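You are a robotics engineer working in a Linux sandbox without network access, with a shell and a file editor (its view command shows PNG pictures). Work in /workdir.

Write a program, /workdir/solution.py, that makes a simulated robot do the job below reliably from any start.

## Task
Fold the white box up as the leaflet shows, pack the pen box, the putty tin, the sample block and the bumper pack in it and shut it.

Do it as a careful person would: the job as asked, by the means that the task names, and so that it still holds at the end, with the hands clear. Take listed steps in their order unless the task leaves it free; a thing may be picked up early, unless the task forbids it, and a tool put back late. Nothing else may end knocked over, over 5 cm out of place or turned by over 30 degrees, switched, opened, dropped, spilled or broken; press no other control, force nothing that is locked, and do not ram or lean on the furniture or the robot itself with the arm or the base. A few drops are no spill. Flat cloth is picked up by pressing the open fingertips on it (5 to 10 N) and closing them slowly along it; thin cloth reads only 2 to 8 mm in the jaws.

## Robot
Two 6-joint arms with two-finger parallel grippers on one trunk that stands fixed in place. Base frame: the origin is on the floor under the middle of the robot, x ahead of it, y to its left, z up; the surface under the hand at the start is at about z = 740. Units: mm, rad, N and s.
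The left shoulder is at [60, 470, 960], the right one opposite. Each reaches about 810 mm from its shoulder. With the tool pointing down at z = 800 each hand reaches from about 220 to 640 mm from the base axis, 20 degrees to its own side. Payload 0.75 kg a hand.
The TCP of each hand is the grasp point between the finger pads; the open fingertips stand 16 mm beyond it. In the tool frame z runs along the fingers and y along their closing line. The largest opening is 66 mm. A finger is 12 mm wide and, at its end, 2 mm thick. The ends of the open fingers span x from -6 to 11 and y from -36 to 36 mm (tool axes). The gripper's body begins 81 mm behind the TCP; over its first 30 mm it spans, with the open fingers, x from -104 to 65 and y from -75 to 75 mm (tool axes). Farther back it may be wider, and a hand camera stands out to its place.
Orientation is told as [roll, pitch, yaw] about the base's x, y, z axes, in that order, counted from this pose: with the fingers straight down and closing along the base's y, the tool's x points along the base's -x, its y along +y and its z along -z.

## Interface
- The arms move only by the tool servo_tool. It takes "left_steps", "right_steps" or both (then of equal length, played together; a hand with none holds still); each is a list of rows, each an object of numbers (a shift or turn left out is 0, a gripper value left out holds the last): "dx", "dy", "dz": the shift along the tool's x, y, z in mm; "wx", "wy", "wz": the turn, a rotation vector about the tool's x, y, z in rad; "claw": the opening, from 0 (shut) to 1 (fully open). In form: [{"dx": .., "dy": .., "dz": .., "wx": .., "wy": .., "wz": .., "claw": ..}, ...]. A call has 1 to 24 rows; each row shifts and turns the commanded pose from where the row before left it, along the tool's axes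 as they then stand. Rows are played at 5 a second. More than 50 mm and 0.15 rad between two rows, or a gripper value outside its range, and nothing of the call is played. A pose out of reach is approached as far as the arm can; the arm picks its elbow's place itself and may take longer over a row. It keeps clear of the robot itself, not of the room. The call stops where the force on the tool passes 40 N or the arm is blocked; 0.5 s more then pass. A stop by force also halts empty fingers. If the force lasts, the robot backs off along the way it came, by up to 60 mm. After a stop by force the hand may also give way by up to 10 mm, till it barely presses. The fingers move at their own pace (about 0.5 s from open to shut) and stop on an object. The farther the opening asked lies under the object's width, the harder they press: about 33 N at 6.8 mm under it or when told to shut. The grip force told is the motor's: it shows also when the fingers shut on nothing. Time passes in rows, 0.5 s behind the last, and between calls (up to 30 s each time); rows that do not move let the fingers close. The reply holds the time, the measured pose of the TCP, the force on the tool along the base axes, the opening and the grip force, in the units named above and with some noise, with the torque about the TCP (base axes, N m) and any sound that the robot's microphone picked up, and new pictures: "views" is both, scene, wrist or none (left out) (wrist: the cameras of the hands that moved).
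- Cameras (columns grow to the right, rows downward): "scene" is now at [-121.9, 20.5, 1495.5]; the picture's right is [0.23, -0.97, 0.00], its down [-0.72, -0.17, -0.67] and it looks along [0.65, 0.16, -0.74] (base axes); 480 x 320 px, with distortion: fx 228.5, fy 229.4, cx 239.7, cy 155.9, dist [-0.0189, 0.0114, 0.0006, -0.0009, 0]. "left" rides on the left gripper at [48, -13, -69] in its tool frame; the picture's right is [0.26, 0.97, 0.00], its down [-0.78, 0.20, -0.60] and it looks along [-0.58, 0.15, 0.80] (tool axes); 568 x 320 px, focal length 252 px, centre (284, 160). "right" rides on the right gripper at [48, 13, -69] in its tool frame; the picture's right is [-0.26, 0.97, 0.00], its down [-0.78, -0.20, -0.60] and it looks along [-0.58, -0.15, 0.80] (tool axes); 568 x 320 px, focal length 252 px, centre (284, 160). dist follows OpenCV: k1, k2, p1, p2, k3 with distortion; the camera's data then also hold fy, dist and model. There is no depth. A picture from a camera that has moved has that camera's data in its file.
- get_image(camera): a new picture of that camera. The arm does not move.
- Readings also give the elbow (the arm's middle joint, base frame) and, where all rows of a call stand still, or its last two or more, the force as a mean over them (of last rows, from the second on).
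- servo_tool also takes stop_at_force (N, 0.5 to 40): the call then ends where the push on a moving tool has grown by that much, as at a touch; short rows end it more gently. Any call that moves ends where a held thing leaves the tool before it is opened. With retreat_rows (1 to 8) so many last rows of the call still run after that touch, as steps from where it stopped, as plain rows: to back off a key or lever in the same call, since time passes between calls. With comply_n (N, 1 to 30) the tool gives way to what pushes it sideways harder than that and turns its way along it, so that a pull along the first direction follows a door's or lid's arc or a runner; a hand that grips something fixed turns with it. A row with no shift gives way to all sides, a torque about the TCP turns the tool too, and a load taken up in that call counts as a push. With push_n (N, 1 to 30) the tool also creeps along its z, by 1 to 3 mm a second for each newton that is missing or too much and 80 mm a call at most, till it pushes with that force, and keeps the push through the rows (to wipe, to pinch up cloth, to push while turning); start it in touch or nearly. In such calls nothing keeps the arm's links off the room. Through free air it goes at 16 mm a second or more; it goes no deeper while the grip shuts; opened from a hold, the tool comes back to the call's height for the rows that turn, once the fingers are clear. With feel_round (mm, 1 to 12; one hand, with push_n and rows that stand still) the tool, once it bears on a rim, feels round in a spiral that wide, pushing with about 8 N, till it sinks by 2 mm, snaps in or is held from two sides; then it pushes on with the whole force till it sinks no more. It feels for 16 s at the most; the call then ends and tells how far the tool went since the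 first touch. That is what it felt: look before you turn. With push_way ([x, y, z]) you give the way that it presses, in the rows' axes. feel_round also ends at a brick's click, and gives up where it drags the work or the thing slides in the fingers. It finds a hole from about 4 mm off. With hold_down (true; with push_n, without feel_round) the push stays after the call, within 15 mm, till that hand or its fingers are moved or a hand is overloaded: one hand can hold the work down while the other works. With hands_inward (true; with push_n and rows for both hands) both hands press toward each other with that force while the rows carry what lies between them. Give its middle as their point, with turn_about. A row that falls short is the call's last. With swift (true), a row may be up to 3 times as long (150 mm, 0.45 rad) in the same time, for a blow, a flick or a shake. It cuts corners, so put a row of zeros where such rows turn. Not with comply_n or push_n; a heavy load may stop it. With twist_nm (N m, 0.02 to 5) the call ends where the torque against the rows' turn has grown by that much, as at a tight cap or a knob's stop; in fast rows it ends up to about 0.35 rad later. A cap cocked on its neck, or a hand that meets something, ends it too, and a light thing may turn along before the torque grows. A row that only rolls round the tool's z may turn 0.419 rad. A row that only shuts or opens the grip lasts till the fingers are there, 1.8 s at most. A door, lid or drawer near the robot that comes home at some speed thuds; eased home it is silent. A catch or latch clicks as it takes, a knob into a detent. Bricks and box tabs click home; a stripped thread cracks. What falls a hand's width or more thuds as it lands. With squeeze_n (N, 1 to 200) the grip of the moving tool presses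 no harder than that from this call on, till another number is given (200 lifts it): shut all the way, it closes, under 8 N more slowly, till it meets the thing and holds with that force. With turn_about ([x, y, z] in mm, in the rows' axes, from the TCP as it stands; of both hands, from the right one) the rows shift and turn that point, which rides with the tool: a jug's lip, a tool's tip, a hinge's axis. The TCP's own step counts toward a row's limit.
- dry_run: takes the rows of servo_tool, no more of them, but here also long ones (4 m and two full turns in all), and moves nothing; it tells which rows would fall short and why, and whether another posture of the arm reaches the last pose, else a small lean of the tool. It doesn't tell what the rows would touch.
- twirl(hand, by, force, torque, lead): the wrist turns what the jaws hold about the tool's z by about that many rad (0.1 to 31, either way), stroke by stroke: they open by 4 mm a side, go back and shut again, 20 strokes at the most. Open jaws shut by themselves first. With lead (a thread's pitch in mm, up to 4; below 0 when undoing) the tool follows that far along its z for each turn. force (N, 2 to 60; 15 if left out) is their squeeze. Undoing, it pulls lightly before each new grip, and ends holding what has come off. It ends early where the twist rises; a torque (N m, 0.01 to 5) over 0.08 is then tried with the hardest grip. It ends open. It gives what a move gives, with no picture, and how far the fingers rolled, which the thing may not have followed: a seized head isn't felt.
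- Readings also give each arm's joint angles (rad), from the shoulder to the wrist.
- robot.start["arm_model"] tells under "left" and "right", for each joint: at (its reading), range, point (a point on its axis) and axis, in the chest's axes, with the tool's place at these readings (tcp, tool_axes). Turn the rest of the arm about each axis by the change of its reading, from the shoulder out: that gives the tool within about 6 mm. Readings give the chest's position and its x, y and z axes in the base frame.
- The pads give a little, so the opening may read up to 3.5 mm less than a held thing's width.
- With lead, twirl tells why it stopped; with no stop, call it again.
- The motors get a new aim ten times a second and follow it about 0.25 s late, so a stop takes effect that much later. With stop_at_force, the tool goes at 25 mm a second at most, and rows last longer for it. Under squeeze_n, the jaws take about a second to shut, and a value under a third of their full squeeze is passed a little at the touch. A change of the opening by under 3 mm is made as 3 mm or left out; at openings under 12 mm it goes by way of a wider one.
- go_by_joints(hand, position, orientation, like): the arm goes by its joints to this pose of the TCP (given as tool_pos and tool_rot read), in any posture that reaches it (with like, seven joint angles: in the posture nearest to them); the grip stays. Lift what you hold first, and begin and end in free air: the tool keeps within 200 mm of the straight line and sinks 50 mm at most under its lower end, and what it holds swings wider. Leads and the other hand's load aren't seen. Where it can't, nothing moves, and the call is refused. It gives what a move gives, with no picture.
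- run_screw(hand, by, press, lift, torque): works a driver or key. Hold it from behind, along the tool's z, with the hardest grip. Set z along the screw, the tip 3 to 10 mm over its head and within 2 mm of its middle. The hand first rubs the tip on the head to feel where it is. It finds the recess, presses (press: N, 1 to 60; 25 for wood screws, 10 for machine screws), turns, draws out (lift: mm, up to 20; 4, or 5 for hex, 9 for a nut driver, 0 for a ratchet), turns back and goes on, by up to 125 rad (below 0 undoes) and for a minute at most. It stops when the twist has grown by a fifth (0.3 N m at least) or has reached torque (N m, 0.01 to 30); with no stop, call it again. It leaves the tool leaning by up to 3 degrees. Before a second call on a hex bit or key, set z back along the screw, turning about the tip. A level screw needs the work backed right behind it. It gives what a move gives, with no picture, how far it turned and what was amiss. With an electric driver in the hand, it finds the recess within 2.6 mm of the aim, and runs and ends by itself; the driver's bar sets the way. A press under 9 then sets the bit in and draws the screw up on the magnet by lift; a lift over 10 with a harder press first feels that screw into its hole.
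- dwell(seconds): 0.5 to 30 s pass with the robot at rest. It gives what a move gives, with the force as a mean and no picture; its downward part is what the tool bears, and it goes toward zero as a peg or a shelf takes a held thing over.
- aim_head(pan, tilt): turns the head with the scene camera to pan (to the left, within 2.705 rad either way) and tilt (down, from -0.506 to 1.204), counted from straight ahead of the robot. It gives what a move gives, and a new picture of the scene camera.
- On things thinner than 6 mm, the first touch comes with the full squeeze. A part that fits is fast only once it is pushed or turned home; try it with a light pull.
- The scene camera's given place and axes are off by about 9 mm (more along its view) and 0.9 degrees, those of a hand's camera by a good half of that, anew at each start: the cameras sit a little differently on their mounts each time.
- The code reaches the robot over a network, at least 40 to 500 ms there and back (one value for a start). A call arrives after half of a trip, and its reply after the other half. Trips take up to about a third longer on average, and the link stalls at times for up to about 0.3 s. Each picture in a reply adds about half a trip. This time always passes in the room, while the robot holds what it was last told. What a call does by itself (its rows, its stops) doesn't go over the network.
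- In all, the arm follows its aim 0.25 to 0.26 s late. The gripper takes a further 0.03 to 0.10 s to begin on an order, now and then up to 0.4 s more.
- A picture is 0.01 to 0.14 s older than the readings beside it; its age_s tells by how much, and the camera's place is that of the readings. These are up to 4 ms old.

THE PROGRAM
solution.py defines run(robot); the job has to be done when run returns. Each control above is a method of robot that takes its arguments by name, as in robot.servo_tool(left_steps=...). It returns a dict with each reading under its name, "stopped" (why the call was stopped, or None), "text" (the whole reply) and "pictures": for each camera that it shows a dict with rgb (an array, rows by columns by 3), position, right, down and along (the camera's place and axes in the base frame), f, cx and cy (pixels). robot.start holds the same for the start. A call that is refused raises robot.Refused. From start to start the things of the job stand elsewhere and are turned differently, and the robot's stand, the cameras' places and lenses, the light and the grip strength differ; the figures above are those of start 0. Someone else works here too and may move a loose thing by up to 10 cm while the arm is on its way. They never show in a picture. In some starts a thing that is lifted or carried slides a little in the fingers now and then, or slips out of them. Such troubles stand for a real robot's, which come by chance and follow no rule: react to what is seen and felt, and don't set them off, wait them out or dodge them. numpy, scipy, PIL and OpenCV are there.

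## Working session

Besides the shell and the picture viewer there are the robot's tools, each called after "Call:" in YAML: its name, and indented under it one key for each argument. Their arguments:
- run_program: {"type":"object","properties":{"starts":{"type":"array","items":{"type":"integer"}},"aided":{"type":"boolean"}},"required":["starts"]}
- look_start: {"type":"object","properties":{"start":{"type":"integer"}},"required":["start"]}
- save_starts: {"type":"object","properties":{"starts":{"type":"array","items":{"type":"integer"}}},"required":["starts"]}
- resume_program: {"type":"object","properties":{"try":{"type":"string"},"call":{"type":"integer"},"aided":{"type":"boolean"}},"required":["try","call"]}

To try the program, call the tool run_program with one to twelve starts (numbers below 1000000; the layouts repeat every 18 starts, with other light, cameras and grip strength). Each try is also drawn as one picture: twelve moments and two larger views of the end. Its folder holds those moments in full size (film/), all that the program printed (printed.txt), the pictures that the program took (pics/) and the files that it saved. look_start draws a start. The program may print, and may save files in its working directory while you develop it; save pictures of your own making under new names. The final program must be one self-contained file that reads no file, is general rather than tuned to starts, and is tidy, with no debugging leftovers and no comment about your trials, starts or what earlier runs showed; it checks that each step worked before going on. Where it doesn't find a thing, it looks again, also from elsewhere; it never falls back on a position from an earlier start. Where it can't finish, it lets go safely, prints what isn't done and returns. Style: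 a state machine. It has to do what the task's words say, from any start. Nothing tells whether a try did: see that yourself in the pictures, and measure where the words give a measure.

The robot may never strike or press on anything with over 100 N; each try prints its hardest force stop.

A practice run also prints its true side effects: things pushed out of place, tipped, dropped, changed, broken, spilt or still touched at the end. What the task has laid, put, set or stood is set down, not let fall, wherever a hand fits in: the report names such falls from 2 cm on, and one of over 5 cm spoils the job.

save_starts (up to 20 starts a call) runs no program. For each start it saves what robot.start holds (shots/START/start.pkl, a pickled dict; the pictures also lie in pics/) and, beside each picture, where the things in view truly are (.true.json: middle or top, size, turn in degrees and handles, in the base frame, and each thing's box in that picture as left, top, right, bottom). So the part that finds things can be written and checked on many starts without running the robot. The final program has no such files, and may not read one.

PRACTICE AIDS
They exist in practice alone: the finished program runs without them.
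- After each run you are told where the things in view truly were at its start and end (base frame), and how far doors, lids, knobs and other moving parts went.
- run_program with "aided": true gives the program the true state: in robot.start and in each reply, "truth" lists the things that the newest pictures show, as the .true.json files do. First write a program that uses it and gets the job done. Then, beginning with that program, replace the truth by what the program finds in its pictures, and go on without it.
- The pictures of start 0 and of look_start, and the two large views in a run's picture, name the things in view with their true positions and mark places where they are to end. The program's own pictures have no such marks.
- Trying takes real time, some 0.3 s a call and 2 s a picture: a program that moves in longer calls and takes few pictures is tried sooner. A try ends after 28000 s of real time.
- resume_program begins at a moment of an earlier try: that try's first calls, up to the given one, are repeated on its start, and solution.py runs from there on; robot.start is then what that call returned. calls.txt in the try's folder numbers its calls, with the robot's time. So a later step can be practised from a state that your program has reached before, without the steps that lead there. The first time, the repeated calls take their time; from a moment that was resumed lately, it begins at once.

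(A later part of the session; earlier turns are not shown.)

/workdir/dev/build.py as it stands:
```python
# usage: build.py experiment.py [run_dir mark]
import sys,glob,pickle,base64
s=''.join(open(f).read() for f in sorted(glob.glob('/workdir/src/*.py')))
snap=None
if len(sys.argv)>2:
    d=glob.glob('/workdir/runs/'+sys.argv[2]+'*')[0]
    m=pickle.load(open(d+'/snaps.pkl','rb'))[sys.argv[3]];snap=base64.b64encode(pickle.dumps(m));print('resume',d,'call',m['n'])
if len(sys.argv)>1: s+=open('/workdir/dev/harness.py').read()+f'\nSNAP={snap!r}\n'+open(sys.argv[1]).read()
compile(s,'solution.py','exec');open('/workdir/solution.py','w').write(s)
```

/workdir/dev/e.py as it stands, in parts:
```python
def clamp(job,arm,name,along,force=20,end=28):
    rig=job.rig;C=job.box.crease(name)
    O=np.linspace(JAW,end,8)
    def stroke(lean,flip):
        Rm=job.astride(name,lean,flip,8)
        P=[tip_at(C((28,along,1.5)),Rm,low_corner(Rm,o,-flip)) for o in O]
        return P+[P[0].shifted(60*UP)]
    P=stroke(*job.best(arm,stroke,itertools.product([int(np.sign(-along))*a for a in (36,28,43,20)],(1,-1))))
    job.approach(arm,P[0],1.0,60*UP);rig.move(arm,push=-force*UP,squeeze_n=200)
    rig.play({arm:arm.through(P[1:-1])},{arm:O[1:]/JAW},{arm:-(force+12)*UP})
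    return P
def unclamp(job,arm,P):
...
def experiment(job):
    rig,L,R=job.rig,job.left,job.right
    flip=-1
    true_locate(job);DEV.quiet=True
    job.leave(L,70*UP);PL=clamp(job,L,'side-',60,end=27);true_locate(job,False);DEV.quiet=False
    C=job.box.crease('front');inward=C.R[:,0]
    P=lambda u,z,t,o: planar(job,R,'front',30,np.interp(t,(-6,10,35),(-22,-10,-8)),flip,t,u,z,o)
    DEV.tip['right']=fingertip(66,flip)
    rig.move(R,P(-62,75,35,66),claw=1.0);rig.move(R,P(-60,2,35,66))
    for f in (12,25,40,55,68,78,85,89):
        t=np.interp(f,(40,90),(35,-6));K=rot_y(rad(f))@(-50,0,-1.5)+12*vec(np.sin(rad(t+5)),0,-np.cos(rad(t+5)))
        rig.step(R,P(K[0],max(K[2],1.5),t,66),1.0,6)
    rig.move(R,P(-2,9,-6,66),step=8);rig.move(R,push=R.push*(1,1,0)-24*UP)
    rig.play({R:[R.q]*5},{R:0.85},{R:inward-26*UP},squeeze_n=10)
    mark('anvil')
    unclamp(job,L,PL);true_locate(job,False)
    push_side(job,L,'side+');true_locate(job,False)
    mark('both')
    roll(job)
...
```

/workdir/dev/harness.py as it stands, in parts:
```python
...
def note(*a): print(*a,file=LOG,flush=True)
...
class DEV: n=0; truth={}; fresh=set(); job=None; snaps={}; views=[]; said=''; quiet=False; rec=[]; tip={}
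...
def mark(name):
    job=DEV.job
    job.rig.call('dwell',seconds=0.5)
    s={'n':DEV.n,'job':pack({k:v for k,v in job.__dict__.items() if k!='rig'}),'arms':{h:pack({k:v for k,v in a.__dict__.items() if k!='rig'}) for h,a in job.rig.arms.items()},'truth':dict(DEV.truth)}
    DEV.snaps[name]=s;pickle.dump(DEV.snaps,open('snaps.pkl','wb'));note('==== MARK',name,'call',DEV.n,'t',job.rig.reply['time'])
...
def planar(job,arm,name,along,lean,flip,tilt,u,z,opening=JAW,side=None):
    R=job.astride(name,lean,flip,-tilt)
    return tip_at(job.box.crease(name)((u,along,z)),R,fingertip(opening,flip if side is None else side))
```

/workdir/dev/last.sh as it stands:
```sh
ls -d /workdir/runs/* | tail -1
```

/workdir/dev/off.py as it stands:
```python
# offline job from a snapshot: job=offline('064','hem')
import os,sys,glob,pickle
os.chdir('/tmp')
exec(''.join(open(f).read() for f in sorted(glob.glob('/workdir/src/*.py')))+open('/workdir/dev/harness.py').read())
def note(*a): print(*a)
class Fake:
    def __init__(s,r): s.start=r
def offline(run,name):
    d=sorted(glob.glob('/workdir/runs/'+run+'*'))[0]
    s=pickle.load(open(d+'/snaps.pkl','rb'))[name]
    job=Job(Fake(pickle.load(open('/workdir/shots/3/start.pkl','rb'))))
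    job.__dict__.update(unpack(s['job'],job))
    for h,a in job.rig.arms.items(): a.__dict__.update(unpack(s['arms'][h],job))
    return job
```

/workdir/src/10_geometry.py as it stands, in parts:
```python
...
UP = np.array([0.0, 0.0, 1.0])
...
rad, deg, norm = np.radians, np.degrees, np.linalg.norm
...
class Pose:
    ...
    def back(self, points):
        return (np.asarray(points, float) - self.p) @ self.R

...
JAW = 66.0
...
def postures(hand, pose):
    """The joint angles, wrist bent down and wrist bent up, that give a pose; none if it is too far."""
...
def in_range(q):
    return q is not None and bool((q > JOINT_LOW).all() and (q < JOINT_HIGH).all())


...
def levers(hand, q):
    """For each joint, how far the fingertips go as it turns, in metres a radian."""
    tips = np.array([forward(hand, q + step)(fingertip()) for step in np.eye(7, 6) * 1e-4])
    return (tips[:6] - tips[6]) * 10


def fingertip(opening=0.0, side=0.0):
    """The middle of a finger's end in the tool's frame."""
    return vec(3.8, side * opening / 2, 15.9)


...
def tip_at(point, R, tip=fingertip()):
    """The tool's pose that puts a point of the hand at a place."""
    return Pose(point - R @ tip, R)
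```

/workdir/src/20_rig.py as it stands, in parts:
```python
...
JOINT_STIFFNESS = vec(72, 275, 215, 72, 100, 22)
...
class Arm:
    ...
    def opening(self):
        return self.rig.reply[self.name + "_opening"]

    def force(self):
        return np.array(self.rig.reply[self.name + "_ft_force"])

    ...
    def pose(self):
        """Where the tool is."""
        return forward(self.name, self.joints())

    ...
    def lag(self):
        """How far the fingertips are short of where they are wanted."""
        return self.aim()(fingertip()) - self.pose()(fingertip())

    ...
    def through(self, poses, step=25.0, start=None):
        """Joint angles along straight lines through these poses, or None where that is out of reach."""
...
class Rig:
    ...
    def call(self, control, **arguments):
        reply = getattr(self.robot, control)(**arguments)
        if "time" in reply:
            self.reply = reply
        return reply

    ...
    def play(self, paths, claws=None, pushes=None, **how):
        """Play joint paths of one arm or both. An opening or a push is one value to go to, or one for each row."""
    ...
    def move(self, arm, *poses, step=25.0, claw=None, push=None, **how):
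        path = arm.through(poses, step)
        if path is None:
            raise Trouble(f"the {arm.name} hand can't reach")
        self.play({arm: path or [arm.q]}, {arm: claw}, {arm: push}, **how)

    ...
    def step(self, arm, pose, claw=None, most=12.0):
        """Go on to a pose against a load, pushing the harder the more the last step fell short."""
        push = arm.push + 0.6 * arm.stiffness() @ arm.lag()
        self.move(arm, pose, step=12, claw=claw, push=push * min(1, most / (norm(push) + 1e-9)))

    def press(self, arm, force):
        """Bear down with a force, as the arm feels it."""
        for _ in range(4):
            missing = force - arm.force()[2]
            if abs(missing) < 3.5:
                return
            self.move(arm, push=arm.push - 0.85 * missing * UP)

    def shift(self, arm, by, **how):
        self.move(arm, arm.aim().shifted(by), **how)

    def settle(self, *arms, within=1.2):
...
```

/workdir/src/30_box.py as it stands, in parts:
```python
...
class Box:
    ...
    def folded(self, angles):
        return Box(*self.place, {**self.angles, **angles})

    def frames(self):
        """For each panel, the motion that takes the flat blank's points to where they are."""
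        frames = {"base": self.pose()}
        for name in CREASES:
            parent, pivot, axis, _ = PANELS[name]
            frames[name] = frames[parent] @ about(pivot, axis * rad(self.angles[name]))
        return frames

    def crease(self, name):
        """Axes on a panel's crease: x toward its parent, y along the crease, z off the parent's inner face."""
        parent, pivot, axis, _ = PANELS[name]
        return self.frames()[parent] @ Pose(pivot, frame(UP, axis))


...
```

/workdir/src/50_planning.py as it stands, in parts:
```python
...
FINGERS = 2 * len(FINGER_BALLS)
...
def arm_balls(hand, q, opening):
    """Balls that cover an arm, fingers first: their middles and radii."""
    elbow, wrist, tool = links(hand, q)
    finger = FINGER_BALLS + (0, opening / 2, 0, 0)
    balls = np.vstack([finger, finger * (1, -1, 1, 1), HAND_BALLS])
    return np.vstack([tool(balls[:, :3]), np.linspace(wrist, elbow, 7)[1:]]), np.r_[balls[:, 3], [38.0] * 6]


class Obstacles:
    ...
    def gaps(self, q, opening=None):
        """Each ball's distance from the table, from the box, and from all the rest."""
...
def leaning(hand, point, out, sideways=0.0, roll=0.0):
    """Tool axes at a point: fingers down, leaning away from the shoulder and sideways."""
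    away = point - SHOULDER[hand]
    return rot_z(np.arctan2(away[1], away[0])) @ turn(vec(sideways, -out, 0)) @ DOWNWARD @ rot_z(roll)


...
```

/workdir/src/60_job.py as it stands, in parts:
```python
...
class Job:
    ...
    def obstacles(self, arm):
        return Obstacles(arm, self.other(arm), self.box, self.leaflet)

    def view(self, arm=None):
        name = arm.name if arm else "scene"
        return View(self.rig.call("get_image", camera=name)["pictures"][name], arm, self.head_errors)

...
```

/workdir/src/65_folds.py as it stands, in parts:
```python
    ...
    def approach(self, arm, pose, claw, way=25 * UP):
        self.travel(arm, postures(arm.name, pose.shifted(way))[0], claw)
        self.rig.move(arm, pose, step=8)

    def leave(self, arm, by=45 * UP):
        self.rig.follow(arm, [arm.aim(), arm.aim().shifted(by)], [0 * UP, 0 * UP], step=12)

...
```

Call:
resume_program:
  try: "064_start3"
  call: 154
  aided: true

```text
start 3: the program ran to its end; ended at 386 s after 9 calls; force stops 1, the hardest at 40 N; side effects: kit box is still touched; kit box left side is still touched; kit box inner is still touched; picture: runs/070_start3/film.png
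truly, at the start (base frame, mm): white box middle [463.0, -21.0, 741.0], turned 3.0 degrees; pen box middle [423.0, 545.0, 750.0], turned 126.0 degrees; white box inside top [463.0, -20.0, 743.0], turned 3.0 degrees; putty tin middle [298.0, 387.0, 750.0], turned 30.0 degrees; sample block middle [692.0, -318.0, 749.0], turned 151.0 degrees; bumper pack middle [443.0, -331.0, 750.0], turned -142.0 degrees; white box left front ear middle [354.0, -150.0, 741.0], turned to -0.0 degrees (shut 90.0, open 0.0); white box left side middle [347.0, -28.0, 741.0], turned to 0.0 degrees (shut 90.0, open 0.0); white box front wall middle [470.0, -142.0, 741.0], turned to -0.0 degrees (shut 90.0, open 0.0); white box wall top middle [471.0, -170.0, 741.0], turned to -0.0 degrees (shut 90.0, open 0.0); white box inner wall middle [473.0, -198.0, 741.0], turned to 0.0 degrees (shut 90.0, open 0.0); white box left lid wing middle [343.0, 213.0, 741.0], turned to 0.0 degrees (shut 90.0, open 0.0); white box left back ear middle [340.0, 93.0, 741.0], turned to 0.0 degrees (shut 90.0, open 0.0); white box lid middle [449.0, 216.0, 741.0], turned to 0.0 degrees (shut 90.0, open 0.0); white box back wall middle [456.0, 100.0, 741.0], turned to -0.0 degrees (shut 90.0, open 0.0); white box right front ear middle [586.0, -137.0, 741.0], turned to -0.0 degrees (shut 90.0, open 0.0)
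truly, at the end (base frame, mm): white box middle [418.0, -43.0, 741.0], turned 1.0 degrees; pen box middle [423.0, 545.0, 750.0], turned 126.0 degrees; white box inside top [418.0, -41.0, 743.0], turned 1.0 degrees; putty tin middle [298.0, 387.0, 750.0], turned 30.0 degrees; sample block middle [692.0, -318.0, 749.0], turned 151.0 degrees; bumper pack middle [443.0, -331.0, 750.0], turned -142.0 degrees; white box inner wall middle [422.0, -204.0, 768.0], turned to 0.4 degrees (shut 90.0, open 0.0); white box left side middle [326.0, -45.0, 766.0], turned to 90.2 degrees (shut 90.0, open 0.0); white box left front ear middle [357.0, -147.0, 766.0], turned to 71.0 degrees (shut 90.0, open 0.0); white box wall top middle [421.0, -190.0, 745.0], turned to 60.2 degrees (shut 90.0, open 0.0); white box front wall middle [421.0, -164.0, 742.0], turned to -0.0 degrees (shut 90.0, open 0.0); white box back wall middle [415.0, 78.0, 741.0], turned to 0.0 degrees (shut 90.0, open 0.0); white box right front ear middle [496.0, -142.0, 775.0], turned to 73.7 degrees (shut 90.0, open 0.0); white box left lid wing middle [306.0, 195.0, 742.0], turned to 0.0 degrees (shut 90.0, open 0.0); white box lid middle [412.0, 194.0, 741.0], turned to -0.0 degrees (shut 90.0, open 0.0); white box right back ear middle [516.0, 80.0, 764.0], turned to 0.0 degrees (shut 90.0, open 0.0)
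truly, parts that move: white box left front ear turns from 90 (shut) to 0 (open) degrees: -0 at the start, -0 to 71.5 on the way, 71 at the end; white box left side turns from 90 (shut) to 0 (open) degrees: 0 at the start, 0 to 90.2 on the way, 90.2 at the end; white box front wall turns from 90 (shut) to 0 (open) degrees: -0 at the start, -0 to 15.1 on the way, -0 at the end; white box wall top turns from 90 (shut) to 0 (open) degrees: -0 at the start, -0 to 62.7 on the way, 60.2 at the end; white box inner wall turns from 90 (shut) to 0 (open) degrees: 0 at the start, 0 to 1.4 on the way, 0.4 at the end; white box left lid wing turns from 90 (shut) to 0 (open) degrees: 0 at the start, 0 to 0 on the way, 0 at the end; white box left back ear turns from 90 (shut) to 0 (open) degrees: 0 at the start, 0 to 0 on the way, 0 at the end; white box lid turns from 90 (shut) to 0 (open) degrees: 0 at the start, -0.1 to 0 on the way, -0 at the end
```

```bash
cd /workdir && cat $(dev/last.sh)/log.txt
```

```text
155 get_image   [420 -43 741 y2 t0] s-=64 s+=66 fe-=72 fe+=74 front=15 rim=63
best left 1.0 (-36, 1)
162 R6 [ -30.7 -158.1 74.8] e[-0.8 0.5 -0.3] F[ 4 2 -2] o66.0 g0   [418 -43 741 y2 t0] s-=89 fe-=71 fe+=74 front=9 rim=62
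163 R3 [ -25.5 -160.5 44.5] e[ 4. -3.9 42.4] F[ 2 0 -2] o65.9 g0 POSTURE[ 0.5 0.4 2.1 1.2 0.5 -0.5] [ 0.5 0.5 2.1 1.4 0.5 -0.7] stopped in row 3 (right hand): the force on the tool passed its limit at 40 N (the re  [418 -43 741 y1 t0] s-=90 fe-=71 fe+=74 rim=60
Traceback (most recent call last):
  File "solution.py", line 1093, in run
    try: experiment(job)
         ~~~~~~~~~~^^^^^
  File "solution.py", line 1135, in experiment
    rig.move(R,P(-62,75,35,66),claw=1.0);rig.move(R,P(-60,2,35,66))
                                         ~~~~~~~~^^^^^^^^^^^^^^^^^^
  File "solution.py", line 329, in move
    self.play({arm: path or [arm.q]}, {arm: claw}, {arm: push}, **how)
    ~~~~~~~~~^^^^^^^^^^^^^^^^^^^^^^^^^^^^^^^^^^^^^^^^^^^^^^^^^^^^^^^^^
  File "solution.py", line 323, in play
    raise Stopped(stopped)
<run_path>.Stopped: stopped in row 3 (right hand): the force on the tool passed its limit at 40 N (the readings are from after the stop); the commanded pose is now the measured one
```

```bash
cd /workdir && python3 - <<'EOF'
s=open('/workdir/dev/e.py').read()
s=s.replace("    rig.play({arm:arm.through(P[1:-1])},{arm:O[1:]/JAW},{arm:-(force+12)*UP})\n    return P","    return P,lambda:rig.play({arm:arm.through(P[1:-1])},{arm:O[1:]/JAW},{arm:-(force+12)*UP})")
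s=s.replace("PL=clamp(job,L,'side-',60,end=27)","PL,close=clamp(job,L,'side-',60,24,end=26)")
s=s.replace("t,66),1.0,6)\n","t,66),1.0,6)\n        if f==55: close()\n")
s=s.replace("rig.move(R,P(-62,75,35,66),claw=1.0);rig.move(R,P(-60,2,35,66))","rig.move(R,P(-72,75,35,66),claw=1.0);rig.move(R,P(-72,40,35,66),P(-62,2,35,66))")
open('/workdir/dev/e.py','w').write(s)
EOF
python3 dev/build.py dev/e.py 064 hem
```

```text
resume /workdir/runs/064_start3 call 154
```

Call:
resume_program:
  try: "064_start3"
  call: 154
  aided: true

```text
start 3: the program ran to its end; ended at 397 s after 16 calls; force stops 1, the hardest at 40 N; side effects: kit box is still touched; kit box front is still touched; kit box left side is still touched; picture: runs/071_start3/film.png
truly, at the start (base frame, mm): white box middle [463.0, -21.0, 741.0], turned 3.0 degrees; pen box middle [423.0, 545.0, 750.0], turned 126.0 degrees; white box inside top [463.0, -20.0, 743.0], turned 3.0 degrees; putty tin middle [298.0, 387.0, 750.0], turned 30.0 degrees; sample block middle [692.0, -318.0, 749.0], turned 151.0 degrees; bumper pack middle [443.0, -331.0, 750.0], turned -142.0 degrees; white box left front ear middle [354.0, -150.0, 741.0], turned to -0.0 degrees (shut 90.0, open 0.0); white box left side middle [347.0, -28.0, 741.0], turned to 0.0 degrees (shut 90.0, open 0.0); white box front wall middle [470.0, -142.0, 741.0], turned to -0.0 degrees (shut 90.0, open 0.0); white box wall top middle [471.0, -170.0, 741.0], turned to -0.0 degrees (shut 90.0, open 0.0); white box inner wall middle [473.0, -198.0, 741.0], turned to 0.0 degrees (shut 90.0, open 0.0); white box left lid wing middle [343.0, 213.0, 741.0], turned to 0.0 degrees (shut 90.0, open 0.0); white box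 left back ear middle [340.0, 93.0, 741.0], turned to 0.0 degrees (shut 90.0, open 0.0); white box lid middle [449.0, 216.0, 741.0], turned to 0.0 degrees (shut 90.0, open 0.0); white box back wall middle [456.0, 100.0, 741.0], turned to -0.0 degrees (shut 90.0, open 0.0); white box right front ear middle [586.0, -137.0, 741.0], turned to -0.0 degrees (shut 90.0, open 0.0)
truly, at the end (base frame, mm): white box middle [419.0, -40.0, 741.0], turned 3.0 degrees; pen box middle [423.0, 545.0, 750.0], turned 126.0 degrees; white box inside top [419.0, -38.0, 743.0], turned 3.0 degrees; putty tin middle [298.0, 387.0, 750.0], turned 30.0 degrees; sample block middle [692.0, -318.0, 749.0], turned 151.0 degrees; bumper pack middle [443.0, -331.0, 750.0], turned -142.0 degrees; white box inner wall middle [423.0, -131.0, 811.0], turned to 1.1 degrees (shut 90.0, open 0.0); white box wall top middle [424.0, -150.0, 791.0], turned to 59.2 degrees (shut 90.0, open 0.0); white box front wall middle [424.0, -144.0, 765.0], turned to 71.4 degrees (shut 90.0, open 0.0); white box left front ear middle [361.0, -136.0, 766.0], turned to 88.8 degrees (shut 90.0, open 0.0); white box left side middle [328.0, -44.0, 766.0], turned to 90.8 degrees (shut 90.0, open 0.0); white box back wall middle [414.0, 81.0, 741.0], turned to 0.0 degrees (shut 90.0, open 0.0); white box right front ear middle [498.0, -132.0, 776.0], turned to 85.0 degrees (shut 90.0, open 0.0); white box right side middle [521.0, -35.0, 764.0], turned to 65.7 degrees (shut 90.0, open 0.0); white box left lid wing middle [302.0, 196.0, 742.0], turned to 0.0 degrees (shut 90.0, open 0.0); white box lid middle [409.0, 197.0, 742.0], turned to -0.0 degrees (shut 90.0, open 0.0)
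truly, parts that move: white box left front ear turns from 90 (shut) to 0 (open) degrees: -0 at the start, -0 to 88.9 on the way, 88.8 at the end; white box left side turns from 90 (shut) to 0 (open) degrees: 0 at the start, 0 to 91.1 on the way, 90.8 at the end; white box front wall turns from 90 (shut) to 0 (open) degrees: -0 at the start, -0 to 71.7 on the way, 71.4 at the end; white box wall top turns from 90 (shut) to 0 (open) degrees: -0 at the start, -0 to 62.7 on the way, 59.2 at the end; white box inner wall turns from 90 (shut) to 0 (open) degrees: 0 at the start, 0 to 1.4 on the way, 1.1 at the end; white box left lid wing turns from 90 (shut) to 0 (open) degrees: 0 at the start, 0 to 0 on the way, 0 at the end; white box left back ear turns from 90 (shut) to 0 (open) degrees: 0 at the start, 0 to 0 on the way, 0 at the end; white box lid turns from 90 (shut) to 0 (open) degrees: 0 at the start, 0 to 0 on the way, -0 at the end
```

```bash
cd /workdir && cat $(dev/last.sh)/log.txt
```

```text
155 get_image   [420 -43 741 y2 t0] s-=64 s+=66 fe-=72 fe+=74 front=15 rim=63
best left 1.0 (-36, 1)
161 R6 [ -29.7 -168.7 75.1] e[ 0.2 -0.1 0. ] F[ 3 2 -1] o65.6 g0   [420 -43 741 y2 t0] s-=64 fe-=71 fe+=74 front=15 rim=63
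162 R4 [ -30.3 -159. 1.7] e[-0.3 -0.4 -0.4] F[-2 -1 2] o65.6 g0   [420 -43 741 y2 t0] s-=64 s+=66 fe-=71 fe+=74 front=15 rim=63
163 R2 [ -31. -138.1 0.5] e[-1. -0.2 -1. ] F[-2 -2 2] o65.6 g0   
164 R1 [ -31. -135.8 9.3] e[-0.8 -1. -1.3] F[ 0 -1 -3] o65.8 g0   [420 -43 741 y2 t0] s-=64 s+=66 fe-=71 fe+=74 front=22 rim=63
165 R2 [ -31.6 -131.2 17.9] e[-1.3 -3. -4.1] F[-1 -3 -4] o66.0 g1   [420 -43 741 y2 t0] s-=64 s+=66 fe-=71 fe+=74 front=33 rim=63
166 R5 [ -30.2 -122.9 27.6] e[ 0.1 -2.1 -1.9] F[-5 -4 -1] o66.0 g1   [420 -43 741 y2 t0] s-=64 s+=66 fe-=71 fe+=74 front=51 rim=63
167 L7 [-82.8 59. 6.1] e[-4.1 2.7 -0.4] F[-6 7 37] o26.6 g0   [418 -40 741 y2 t0] s-=91 s+=66 fe-=88 fe+=74 front=50 rim=63
168 R4 [ -28.4 -115.8 34.2] e[ 1.8 -2.6 -0.2] F[-3 -6 0] o66.0 g1   [418 -40 741 y2 t0] s-=91 s+=66 fe-=88 fe+=76 front=60 rim=62
169 R4 [ -27.2 -108.8 39.2] e[ 3.1 -2.3 2.5] F[-5 -7 3] o66.0 g1   [419 -40 741 y2 t0] s-=91 s+=66 fe-=89 fe+=85 front=71 rim=61
170 R3 [ -25. -108.3 37.1] e[ 5.6 -6.6 0.4] F[ 1 0 -2] o66.0 g1 stopped in row 3 (left hand): the force on the tool passed its limit at 40 N (the rea  [419 -40 741 y3 t0] s-=91 s+=66 fe-=89 fe+=85 front=72 rim=59
ll last):
  File "solution.py", line 1093, in run
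    try: experiment(job)
         ~~~~~~~~~~^^^^^
  File "solution.py", line 1137, in experiment
    rig.step(R,P(K[0],max(K[2],1.5),t,66),1.0,6)
    ~~~~~~~~^^^^^^^^^^^^^^^^^^^^^^^^^^^^^^^^^^^^
  File "solution.py", line 349, in step
    self.move(arm, pose, step=12, claw=claw, push=push * min(1, most / (norm(push) + 1e-9)))
    ~~~~~~~~~^^^^^^^^^^^^^^^^^^^^^^^^^^^^^^^^^^^^^^^^^^^^^^^^^^^^^^^^^^^^^^^^^^^^^^^^^^^^^^^
  File "solution.py", line 329, in move
    self.play({arm: path or [arm.q]}, {arm: claw}, {arm: push}, **how)
    ~~~~~~~~~^^^^^^^^^^^^^^^^^^^^^^^^^^^^^^^^^^^^^^^^^^^^^^^^^^^^^^^^^
  File "solution.py", line 323, in play
    raise Stopped(stopped)
<run_path>.Stopped: stopped in row 3 (left hand): the force on the tool passed its limit at 40 N (the readings are from after the stop); the commanded pose is now the measured one
```

```bash
cd /workdir && python3 - <<'EOF'
s=open('/workdir/src/20_rig.py').read()
a=s.index('    def press(');b=s.index('    def shift(')
s=s[:a]+'''    def press(self, arm, force):
        """Bear down with a force, as the arm feels it."""
        for _ in range(3):
            change = (arm.force()[2] - force) * UP
            if norm(change) < 2.5:
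                return
            arm.push = arm.push + change
            arm.drive = arm.drive + levers(arm.name, arm.q) @ change / JOINT_STIFFNESS
            self.move(arm)

'''+s[b:]
open('/workdir/src/20_rig.py','w').write(s)
s=open('/workdir/dev/e.py').read()
s=s.replace("{arm:-(force+12)*UP})","{arm:-(force+6)*UP})").replace("if f==55: close()","if f==55: close();rig.press(L,29)").replace("    C=job.box.crease('front');inward=C.R[:,0]\n    P=lambda","    rig.press(L,27);C=job.box.crease('front');inward=C.R[:,0]\n    P=lambda")
s=s.replace("    mark('anvil')","    rig.press(R,27);mark('anvil')")
open('/workdir/dev/e.py','w').write(s)
EOF
python3 dev/build.py dev/e.py 064 hem
```

```text
resume /workdir/runs/064_start3 call 154
```

Call:
resume_program:
  try: "064_start3"
  call: 154
  aided: true

```text
start 3: the program ran to its end; ended at 435 s after 37 calls; force stops 0; side effects: kit box is still touched; kit box front is still touched; picture: runs/072_start3/film.png
truly, at the start (base frame, mm): white box middle [463.0, -21.0, 741.0], turned 3.0 degrees; pen box middle [423.0, 545.0, 750.0], turned 126.0 degrees; white box inside top [463.0, -20.0, 743.0], turned 3.0 degrees; putty tin middle [298.0, 387.0, 750.0], turned 30.0 degrees; sample block middle [692.0, -318.0, 749.0], turned 151.0 degrees; bumper pack middle [443.0, -331.0, 750.0], turned -142.0 degrees; white box left front ear middle [354.0, -150.0, 741.0], turned to -0.0 degrees (shut 90.0, open 0.0); white box left side middle [347.0, -28.0, 741.0], turned to 0.0 degrees (shut 90.0, open 0.0); white box front wall middle [470.0, -142.0, 741.0], turned to -0.0 degrees (shut 90.0, open 0.0); white box wall top middle [471.0, -170.0, 741.0], turned to -0.0 degrees (shut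 90.0, open 0.0); white box inner wall middle [473.0, -198.0, 741.0], turned to 0.0 degrees (shut 90.0, open 0.0); white box left lid wing middle [343.0, 213.0, 741.0], turned to 0.0 degrees (shut 90.0, open 0.0); white box left back ear middle [340.0, 93.0, 741.0], turned to 0.0 degrees (shut 90.0, open 0.0); white box lid middle [449.0, 216.0, 741.0], turned to 0.0 degrees (shut 90.0, open 0.0); white box back wall middle [456.0, 100.0, 741.0], turned to -0.0 degrees (shut 90.0, open 0.0); white box right front ear middle [586.0, -137.0, 741.0], turned to -0.0 degrees (shut 90.0, open 0.0)
truly, at the end (base frame, mm): white box middle [419.0, -41.0, 741.0], turned 2.0 degrees; pen box middle [423.0, 545.0, 750.0], turned 126.0 degrees; white box inside top [419.0, -39.0, 743.0], turned 2.0 degrees; putty tin middle [298.0, 387.0, 750.0], turned 30.0 degrees; sample block middle [692.0, -318.0, 749.0], turned 151.0 degrees; bumper pack middle [443.0, -331.0, 750.0], turned -142.0 degrees; white box left front ear middle [359.0, -136.0, 767.0], turned to 90.4 degrees (shut 90.0, open 0.0); white box front wall middle [423.0, -137.0, 766.0], turned to 90.5 degrees (shut 90.0, open 0.0); white box wall top middle [423.0, -134.0, 793.0], turned to 53.7 degrees (shut 90.0, open 0.0); white box inner wall middle [422.0, -112.0, 809.0], turned to 0.4 degrees (shut 90.0, open 0.0); white box right back ear middle [507.0, 83.0, 766.0], turned to 0.0 degrees (shut 90.0, open 0.0); white box left side middle [327.0, -45.0, 766.0], turned to 87.6 degrees (shut 90.0, open 0.0); white box right side middle [512.0, -38.0, 766.0], turned to 87.7 degrees (shut 90.0, open 0.0); white box right front ear middle [486.0, -132.0, 767.0], turned to 90.2 degrees (shut 90.0, open 0.0); white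 box back wall middle [415.0, 80.0, 741.0], turned to 0.0 degrees (shut 90.0, open 0.0); white box left back ear middle [322.0, 76.0, 766.0], turned to 0.0 degrees (shut 90.0, open 0.0)
truly, parts that move: white box left front ear turns from 90 (shut) to 0 (open) degrees: -0 at the start, -0 to 90.4 on the way, 90.4 at the end; white box left side turns from 90 (shut) to 0 (open) degrees: 0 at the start, 0 to 91.9 on the way, 87.6 at the end; white box front wall turns from 90 (shut) to 0 (open) degrees: -0 at the start, -0 to 90.5 on the way, 90.5 at the end; white box wall top turns from 90 (shut) to 0 (open) degrees: -0 at the start, -0 to 62.7 on the way, 53.7 at the end; white box inner wall turns from 90 (shut) to 0 (open) degrees: 0 at the start, 0 to 1.4 on the way, 0.4 at the end; white box left lid wing turns from 90 (shut) to 0 (open) degrees: 0 at the start, 0 to 0 on the way, 0 at the end; white box left back ear turns from 90 (shut) to 0 (open) degrees: 0 at the start, 0 to 0 on the way, 0 at the end; white box lid turns from 90 (shut) to 0 (open) degrees: 0 at the start, 0 to 0 on the way, -0 at the end
```

```bash
cd /workdir && cat $(dev/last.sh)/log.txt
```

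```text
155 get_image   [420 -43 741 y2 t0] s-=64 s+=66 fe-=72 fe+=74 front=15 rim=63
best left 1.0 (-36, 1)
161 L1 [-99. 56.3 8.4] e[-0.6 0.3 -0.9] F[-1 -1 29] o65.4 g0   [420 -43 741 y2 t0] s-=64 s+=66 fe-=71 fe+=74 front=15 rim=63
162 R6 [ -29.6 -168.4 74. ] e[ 0.3 0.2 -1.2] F[ 3 1 -2] o65.6 g0   [420 -43 741 y2 t0] s-=64 fe-=71 fe+=74 front=15 rim=63
163 R4 [ -31.7 -159.3 1.5] e[-1.6 -0.7 -0.6] F[-3 -1 2] o65.6 g0   [420 -43 741 y2 t0] s-=64 s+=66 fe-=71 fe+=74 front=15 rim=63
164 R2 [ -30.7 -138.3 1.8] e[-0.8 -0.2 0.2] F[-3 -2 2] o65.6 g0   
165 R1 [ -29.7 -135.4 8.4] e[ 0.4 -0.6 -2.2] F[-1 0 -3] o65.8 g0   [420 -43 741 y2 t0] s-=64 s+=66 fe-=71 fe+=74 front=22 rim=63
166 R2 [ -29.6 -131.2 18.8] e[ 0.7 -3.1 -3.1] F[ 0 -1 -5] o66.0 g1   [420 -43 741 y2 t0] s-=64 s+=66 fe-=71 fe+=74 front=35 rim=63
167 R5 [ -29.3 -124.7 27.5] e[ 1.2 -3.8 -1.9] F[-4 -5 -1] o66.0 g1   [420 -43 741 y2 t0] s-=64 s+=66 fe-=71 fe+=74 front=49 rim=63
168 L7 [-82.6 58.3 6. ] e[-4. 2.3 -0.6] F[-5 8 32] o26.2 g2   [418 -41 741 y2 t0] s-=92 s+=66 fe-=88 fe+=74 front=48 rim=63
169 L1 [-82.2 58. 6.1] e[-3.7 2. -0.4] F[-7 11 31] o26.2 g2   [419 -41 741 y2 t0] s-=92 s+=66 fe-=88 fe+=74 front=48 rim=63
170 R4 [ -28.8 -115.9 35.2] e[ 1.4 -2.8 1. ] F[-4 -6 1] o66.0 g1   [419 -41 741 y2 t0] s-=92 s+=66 fe-=89 fe+=77 front=61 rim=62
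171 R4 [ -27.6 -108.1 38.9] e[ 2.6 -1.6 2.2] F[-3 -7 2] o66.0 g1   [419 -41 741 y2 t0] s-=92 s+=66 fe-=89 fe+=87 front=72 rim=61
172 R3 [ -26.7 -102.9 40.1] e[ 3.5 -1.2 2.5] F[-2 -7 2] o66.0 g1   [419 -41 741 y2 t0] s-=92 s+=66 fe-=89 fe+=96 front=80 rim=58
173 R2 [ -27.5 -100. 38. ] e[ 2.6 -1.1 0. ] F[-2 -7 1] o66.0 g1   [419 -41 741 y2 t0] s-=92 s+=66 fe-=90 fe+=102 front=84 rim=56
174 R4 [-29.8 -96.9 10.7] e[0.3 1.6 1.9] F[-2 -6 2] o66.0 g1   [419 -41 741 y2 t0] s-=92 s+=66 fe-=90 fe+=106 front=87 rim=55
175 R3 [-29.7 -96.2 9.2] e[0.6 2.3 0.6] F[ 1 -2 26] o65.6 g0   [419 -41 741 y2 t0] s-=92 s+=66 fe-=90 fe+=107 front=88 rim=54
176 R5 [-30. -96.3 8.7] e[0.3 2.3 0.1] F[ 1 3 26] o64.4 g10   [419 -41 741 y2 t0] s-=92 s+=66 fe-=90 fe+=110 front=90 rim=54
==== MARK anvil call 177 t 406.0
178 L8 [-99.5 56.8 9.9] e[-1.1 0.8 0.6] F[ 3 -1 7] o65.9 g0   [419 -41 741 y2 t0] s-=88 s+=66 fe-=90 fe+=110 front=90 rim=54
179 L8 [-99.4 55.4 73.6] e[-1.1 -0.6 -0.8] F[ 0 -1 -3] o66.0 g0   
best left 1.0 (30, 0, 0)
180 L24 [129.5 49.5 115.6] e[ 0.9 1.6 -1.2] F[-3 5 1] o0.0 g18   
181 L4 [130.5 61.8 64.6] e[-3. 1.8 -3.4] F[-3 3 0] o0.0 g18   
182 L4 [132.8 61.7 36.7] e[-0.7 1.7 -1.3] F[-1 0 1] o0.0 g18   
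183 L2 [121.7 60.4 38.8] e[2.2 0.4 0.8] F[ 6 -4 -2] o0.0 g18   [419 -41 741 y2 t0] s-=88 s+=67 fe-=90 fe+=110 front=90 rim=54
184 L1 [115.7 60.4 42.4] e[4.2 0.4 4.4] F[ 6 -5 0] o0.0 g18   [419 -41 741 y2 t0] s-=88 s+=74 fe-=90 fe+=105 front=90 rim=54
185 L1 [110.5 60.8 43.3] e[5. 0.8 5.3] F[ 6 -5 1] o0.0 g18   [419 -41 741 y2 t0] s-=88 s+=80 fe-=90 fe+=99 front=90 rim=54
186 L1 [105.1 60.4 44.2] e[4.6 0.4 6.2] F[ 6 -3 2] o0.0 g18   [419 -41 741 y2 t0] s-=88 s+=87 fe-=90 fe+=92 front=90 rim=54
187 L1 [101.5 60.8 44.3] e[5. 0.8 6.3] F[ 7 -5 3] o0.0 g18   [419 -41 741 y2 t0] s-=88 s+=91 fe-=90 fe+=90 front=90 rim=54
188 L1 [100.8 60.7 44.7] e[4.3 0.7 6.7] F[ 4 -1 0] o0.0 g17   [419 -41 741 y2 t0] s-=88 s+=92 fe-=90 fe+=90 front=90 rim=54
190 L10 [112.6 61.2 72.4] e[ 1.1 1.2 -0.6] F[ 1 0 -2] o0.0 g18   [419 -41 741 y2 t0] s-=88 s+=88 fe-=90 fe+=90 front=90 rim=54
==== MARK both call 191 t 434.6
Traceback (most recent call last):
  File "solution.py", line 1095, in run
    try: experiment(job)
         ~~~~~~~~~~^^^^^
  File "solution.py", line 1147, in experiment
    roll(job)
    ~~~~^^^^^
  File "solution.py", line 1152, in roll
    Q=poke_plan(job,L,[f((55,-152.3-30,-4)) for f in F],itertools.product((40,45,50,35),(0,15,-15,30,-30),(0,45,-45,90,-90,135)))
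  File "solution.py", line 1119, in poke_plan
    return stroke(*job.best(arm,stroke,options,0.0))
                   ~~~~~~~~^^^^^^^^^^^^^^^^^^^^^^^^
  File "solution.py", line 894, in best
    raise Trouble(f"the {arm.name} hand has no room")
<run_path>.Trouble: the left hand has no room
```

```bash
cd /workdir
cp dev/e.py dev/anvil.py
cat > /tmp/a.py <<'EOF'
exec(open('/workdir/dev/off.py').read())
job=offline('072','both');L,R=job.left,job.right
np.set_printoptions(precision=2)
Bx=job.box.pose()
m,r=arm_balls('right',R.q,64);print(np.c_[Bx.back(m),r][8:21].round())
B=[50,80,110,140,168,178]
F=[job.box.folded({'front':90,'rim':min(b,90),'inner':b-min(b,90)}).frames()['inner'] for b in B]
ob=job.obstacles(L);res=[]
for x in (55,68):
  pts=[f((x,-152.3-30,-4)) for f in F]
  for o in itertools.product((30,35,40,45,50,55),(-30,-20,-10,0,10),range(-180,180,30)):
    Rm=leaning('left',pts[0],*rad(o));w=np.full(6,99.)
    for p in pts:
        q=(postures('left',tip_at(p,Rm)) or [None])[0]
        if not in_range(q): w=None;break
        t,b,rest=ob.gaps(q,0);w=np.minimum(w,[q[2],q[4],2.97-abs(q[5]),t[FINGERS:].min(),b[FINGERS:].min(),rest.min()])
    if w is not None: res.append((min((w[0]-.4)/.35,w[3]/20,w[4]/12,w[5]/25),x,o,w))
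for r in sorted(res,key=lambda r:-r[0])[:12]: print(r)
EOF
python3 /tmp/a.py
```

```text
[[ -44. -106.   52.   16.]
 [ -53. -104.   77.   20.]
 [ -67. -114.  113.   21.]
 [ -67.  -86.  111.   21.]
 [ -67.  -56.  107.   21.]
 [ -67.  -27.  104.   21.]
 [ -66.    1.  101.   21.]
 [ -81.  -53.  142.   34.]
 [ -96.  -49.  178.   34.]
 [-107.  -46.  206.   40.]
 [   2.  -52.  158.   31.]
 [ -32.  -52.  150.   20.]
 [-108.  -60.   70.   20.]]
(0.35518825543828825, 68, (55, -20, -60), array([0.9 , 0.39, 2.63, 8.17, 6.97, 8.88]))
(0.25196003792871463, 68, (50, -20, -60), array([ 0.81,  0.45,  2.78, 17.78, 16.03,  6.3 ]))
(0.03501341307375185, 55, (55, -20, -60), array([0.96, 0.39, 2.56, 8.17, 6.97, 0.88]))
(-0.0657586712155657, 55, (45, -20, -60), array([ 0.76,  0.52,  2.59, 27.16, 12.22, -1.64]))
(-0.06776367137439024, 55, (50, -20, -60), array([ 0.88,  0.44,  2.84, 17.78, 16.58, -1.69]))
(-0.16738279515932988, 55, (45, -20, -150), array([ 0.8 ,  0.51,  1.05,  8.87,  7.67, -4.18]))
(-0.26944910761644564, 55, (50, -10, -180), array([ 0.97,  0.25,  0.51,  5.09,  3.89, -6.74]))
(-0.3065219121698524, 55, (50, -20, 0), array([ 0.88,  0.43,  1.88, 17.35, -1.17, -7.66]))
(-0.3223343371433211, 68, (55, -10, -60), array([ 0.96,  0.2 ,  2.64, 16.35, 15.15, -8.06]))
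(-0.32459008535748524, 68, (45, -10, -150), array([ 0.79,  0.39,  0.75, 19.88, 14.71, -8.11]))
(-0.33695946126106463, 68, (45, -10, -60), array([ 0.75,  0.41,  2.3 , 35.93,  3.19, -8.42]))
(-0.37265988363688707, 55, (45, -20, -180), array([ 0.81,  0.5 ,  0.52, 14.18, -0.26, -9.32]))
```

```bash
cd /workdir && cat > dev/e.py <<'EOF'
def experiment(job):
    rig,L,R=job.rig,job.left,job.right;C=job.box.crease('front');inward=C.R[:,0];flip=-1
    B=[48,56,65,75,85,95,110,125,140,155,168,178]
    F=[job.box.folded({'front':90,'rim':min(b,90),'inner':b-min(b,90)}).frames()['inner'] for b in B]
    pts=[f((66,-152.3-32,-4)) for f in F];Rm=leaning('left',pts[0],*rad((50,-20,-60)));Q=[tip_at(p,Rm) for p in pts]
    job.approach(L,Q[0],0.0,20*UP)
    for q,b in zip(Q[1:],B[1:]):
        rig.step(L,q,most=9);note('   ',b,L.push@C.R,R.opening())
        if norm(L.lag())>16: break
    mark('over')
    job.view(L);job.view(R)
EOF
python3 dev/build.py dev/e.py 072 both
```

```text
resume /workdir/runs/072_start3 call 191
```

Call:
resume_program:
  try: "072_start3"
  call: 191
  aided: true

```text
start 3: the program ran to its end; ended at 454 s after 16 calls; force stops 0; side effects: kit box is still touched; kit box front is still touched; kit box inner is still touched; kit box right side is still touched; picture: runs/073_start3/film.png
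truly, at the start (base frame, mm): white box middle [463.0, -21.0, 741.0], turned 3.0 degrees; pen box middle [423.0, 545.0, 750.0], turned 126.0 degrees; white box inside top [463.0, -20.0, 743.0], turned 3.0 degrees; putty tin middle [298.0, 387.0, 750.0], turned 30.0 degrees; sample block middle [692.0, -318.0, 749.0], turned 151.0 degrees; bumper pack middle [443.0, -331.0, 750.0], turned -142.0 degrees; white box left front ear middle [354.0, -150.0, 741.0], turned to -0.0 degrees (shut 90.0, open 0.0); white box left side middle [347.0, -28.0, 741.0], turned to 0.0 degrees (shut 90.0, open 0.0); white box front wall middle [470.0, -142.0, 741.0], turned to -0.0 degrees (shut 90.0, open 0.0); white box wall top middle [471.0, -170.0, 741.0], turned to -0.0 degrees (shut 90.0, open 0.0); white box inner wall middle [473.0, -198.0, 741.0], turned to 0.0 degrees (shut 90.0, open 0.0); white box left lid wing middle [343.0, 213.0, 741.0], turned to 0.0 degrees (shut 90.0, open 0.0); white box left back ear middle [340.0, 93.0, 741.0], turned to 0.0 degrees (shut 90.0, open 0.0); white box lid middle [449.0, 216.0, 741.0], turned to 0.0 degrees (shut 90.0, open 0.0); white box back wall middle [456.0, 100.0, 741.0], turned to -0.0 degrees (shut 90.0, open 0.0); white box right front ear middle [586.0, -137.0, 741.0], turned to -0.0 degrees (shut 90.0, open 0.0)
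truly, at the end (base frame, mm): white box middle [421.0, -43.0, 741.0], turned 1.0 degrees; pen box middle [423.0, 545.0, 750.0], turned 126.0 degrees; putty tin middle [298.0, 387.0, 750.0], turned 30.0 degrees; sample block middle [692.0, -318.0, 749.0], turned 151.0 degrees; bumper pack middle [443.0, -331.0, 750.0], turned -142.0 degrees; white box inner wall middle [422.0, -124.0, 767.0], turned to 60.0 degrees (shut 90.0, open 0.0); white box front wall middle [423.0, -140.0, 766.0], turned to 90.2 degrees (shut 90.0, open 0.0); white box wall top middle [422.0, -136.0, 790.0], turned to 97.0 degrees (shut 90.0, open 0.0); white box right side middle [513.0, -42.0, 766.0], turned to 90.0 degrees (shut 90.0, open 0.0); white box left side middle [330.0, -44.0, 766.0], turned to 90.0 degrees (shut 90.0, open 0.0); white box right back ear middle [512.0, 78.0, 766.0], turned to 0.0 degrees (shut 90.0, open 0.0); white box back wall middle [420.0, 78.0, 741.0], turned to 0.0 degrees (shut 90.0, open 0.0); white box left back ear middle [329.0, 76.0, 766.0], turned to 0.0 degrees (shut 90.0, open 0.0); white box lid middle [419.0, 194.0, 742.0], turned to -0.0 degrees (shut 90.0, open 0.0); white box left lid wing middle [313.0, 196.0, 742.0], turned to 0.0 degrees (shut 90.0, open 0.0); leaflet middle [850.0, 122.0, 873.0], turned -82.0 degrees
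truly, parts that move: white box left front ear turns from 90 (shut) to 0 (open) degrees: -0 at the start, -0 to 90.4 on the way, 89.8 at the end; white box left side turns from 90 (shut) to 0 (open) degrees: 0 at the start, 0 to 91.9 on the way, 90 at the end; white box front wall turns from 90 (shut) to 0 (open) degrees: -0 at the start, -0 to 90.5 on the way, 90.2 at the end; white box wall top turns from 90 (shut) to 0 (open) degrees: -0 at the start, -0 to 98.5 on the way, 97 at the end; white box inner wall turns from 90 (shut) to 0 (open) degrees: 0 at the start, 0 to 60 on the way, 60 at the end; white box left lid wing turns from 90 (shut) to 0 (open) degrees: 0 at the start, 0 to 0 on the way, 0 at the end; white box left back ear turns from 90 (shut) to 0 (open) degrees: 0 at the start, 0 to 0 on the way, 0 at the end; white box lid turns from 90 (shut) to 0 (open) degrees: 0 at the start, 0 to 0 on the way, -0 at the end
```

```bash
cd /workdir && cat $(dev/last.sh)/log.txt
```

```text
192 L12 [ 65.7 -70.5 98.1] e[-0.3 -0.1 0.1] F[-4 4 1] o0.0 g18   [419 -41 741 y2 t0] s-=88 s+=88 fe-=90 fe+=90 front=90 rim=54
193 L3 [ 67.2 -71.3 79.9] e[ 1.2 -0.8 1.9] F[-2 3 3] o0.0 g18   
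194 L1 [ 64.7 -67.6 73.6] e[-1.3 -1. -0.4] F[ 5 -6 -3] o0.0 g18   [419 -41 741 y2 t0] s-=88 s+=88 fe-=90 fe+=90 front=90 rim=60 inner=2
    56 [2.  1.3 0.4] 64.1
195 L1 [ 65.6 -63.8 70.1] e[-0.4 -0.7 1. ] F[ 5 -6 -3] o0.0 g18   [419 -41 741 y2 t0] s-=88 s+=88 fe-=90 fe+=90 front=90 rim=64 inner=2
    65 [2.9 1.7 0.8] 64.1
196 L1 [ 64.3 -60.9 64.2] e[-1.7 -0.8 1.2] F[ 1 -1 2] o0.0 g18   [419 -41 741 y2 t0] s-=88 s+=88 fe-=90 fe+=90 front=90 rim=69 inner=3
    75 [2.9 1.7 0.6] 64.1
197 L1 [ 65. -59.4 59.3] e[-1. -1.1 2.9] F[ 1 -1 2] o0.0 g18   [419 -41 741 y2 t0] s-=88 s+=88 fe-=90 fe+=90 front=90 rim=75 inner=4
    85 [ 1.   0.3 -0.5] 64.1
198 L1 [ 65.7 -58.2 51.1] e[-0.3 -0.7 0.8] F[-1 -1 3] o0.0 g17   [419 -41 741 y2 t0] s-=89 s+=89 fe-=90 fe+=90 front=90 rim=85 inner=7
    95 [-0.9 -1.2 -2.1] 64.1
199 L1 [ 67. -57.4 43.4] e[1. 0.9 1.5] F[-5 5 6] o0.0 g17   [419 -41 741 y2 t0] s-=89 s+=89 fe-=90 fe+=90 front=90 rim=93 inner=11
    110 [-0.7 -1.1 -2.2] 64.1
200 L1 [ 67.8 -61.6 35.3] e[ 1.8 -0.3 1.3] F[-3 5 5] o0.0 g17   [419 -41 741 y2 t0] s-=90 s+=90 fe-=90 fe+=90 front=90 rim=98 inner=20
    125 [-3.1 -2.5 -3.6] 64.1
201 L1 [ 68.9 -64.8 29.9] e[2.9 1.3 2.8] F[-5 6 6] o0.0 g18   [419 -41 741 y2 t0] s-=90 s+=90 fe-=90 fe+=90 front=90 rim=98 inner=31
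    140 [-1.1 -1.1 -2.9] 64.1
202 L1 [ 68.2 -71.5 23.8] e[2.2 1.1 2. ] F[-4 7 8] o0.0 g18   [419 -41 741 y2 t0] s-=90 s+=90 fe-=90 fe+=90 front=90 rim=98 inner=48
    155 [-3.2 -2.1 -4.4] 64.1
203 L1 [ 72. -70.8 10.1] e[ 6. 8.4 -8.5] F[-4 10 5] o0.0 g18   [419 -41 741 y2 t0] s-=90 s+=90 fe-=90 fe+=90 front=90 rim=98 inner=58
    168 [-5.1 -3.1 -5.7] 64.1
204 L1 [ 74.6 -75.7 11.4] e[ 8.6 9. -5.8] F[-7 13 5] o0.0 g18   [421 -43 741 y1 t0] s-=90 s+=90 fe-=90 fe+=90 front=90 rim=97 inner=60
    178 [-7.  -3.5 -4.5] 63.6
==== MARK over call 205 t 452.9
```

```bash
cd /workdir && cp dev/e.py dev/roof.py
cat > dev/e.py <<'EOF'
def experiment(job):
    rig,L,R=job.rig,job.left,job.right;C=job.box.crease('front');inward=C.R[:,0];flip=-1
    B=[48,65,85,105,125,140,152]
    F=[job.box.folded({'front':90,'rim':min(b,95),'inner':b-min(b,95)}).frames()['inner'] for b in B]
    pts=[f((62,-152.3-30,-4)) for f in F];Rm=leaning('left',pts[0],*rad((50,-20,-60)));Q=[tip_at(p,Rm) for p in pts]
    job.approach(L,Q[0],0.0,20*UP)
    for q,b in zip(Q[1:],B[1:]): rig.step(L,q,most=7)
    P=lambda u,z,t,o: planar(job,R,'front',30,-22,flip,t,u,z,o)
    DEV.tip['right']=fingertip(0,0)
    rig.play({R:[R.q]*3},{R:R.opening()/JAW},{R:2*inward},squeeze_n=200)
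    O=[63,63,56,50,44,38,32,28]
    rig.play({R:R.through([P(-2,z,t,o) for z,t,o in zip([14,20,20,20,20,20,20,20],[-6,-6,-5,-4,-3,-2,-1,0],O)])},{R:np.array(O)/JAW})
    mark('taken')
    job.leave(L,C.R@(25,0,45))
    for o in (24,20,16,13,10,6,0):
        rig.move(R,P(-2,20,0,max(o,9.7)),claw=o/JAW,push=0*UP)
    rig.call('dwell',seconds=1)
    mark('squeezed')
    rig.play({R:[R.q]*3},{R:0.5});job.leave(R,60*UP);job.view();job.view(L);job.view(R)
    mark('front')
EOF
python3 dev/build.py dev/e.py 072 both
```

```text
resume /workdir/runs/072_start3 call 191
```

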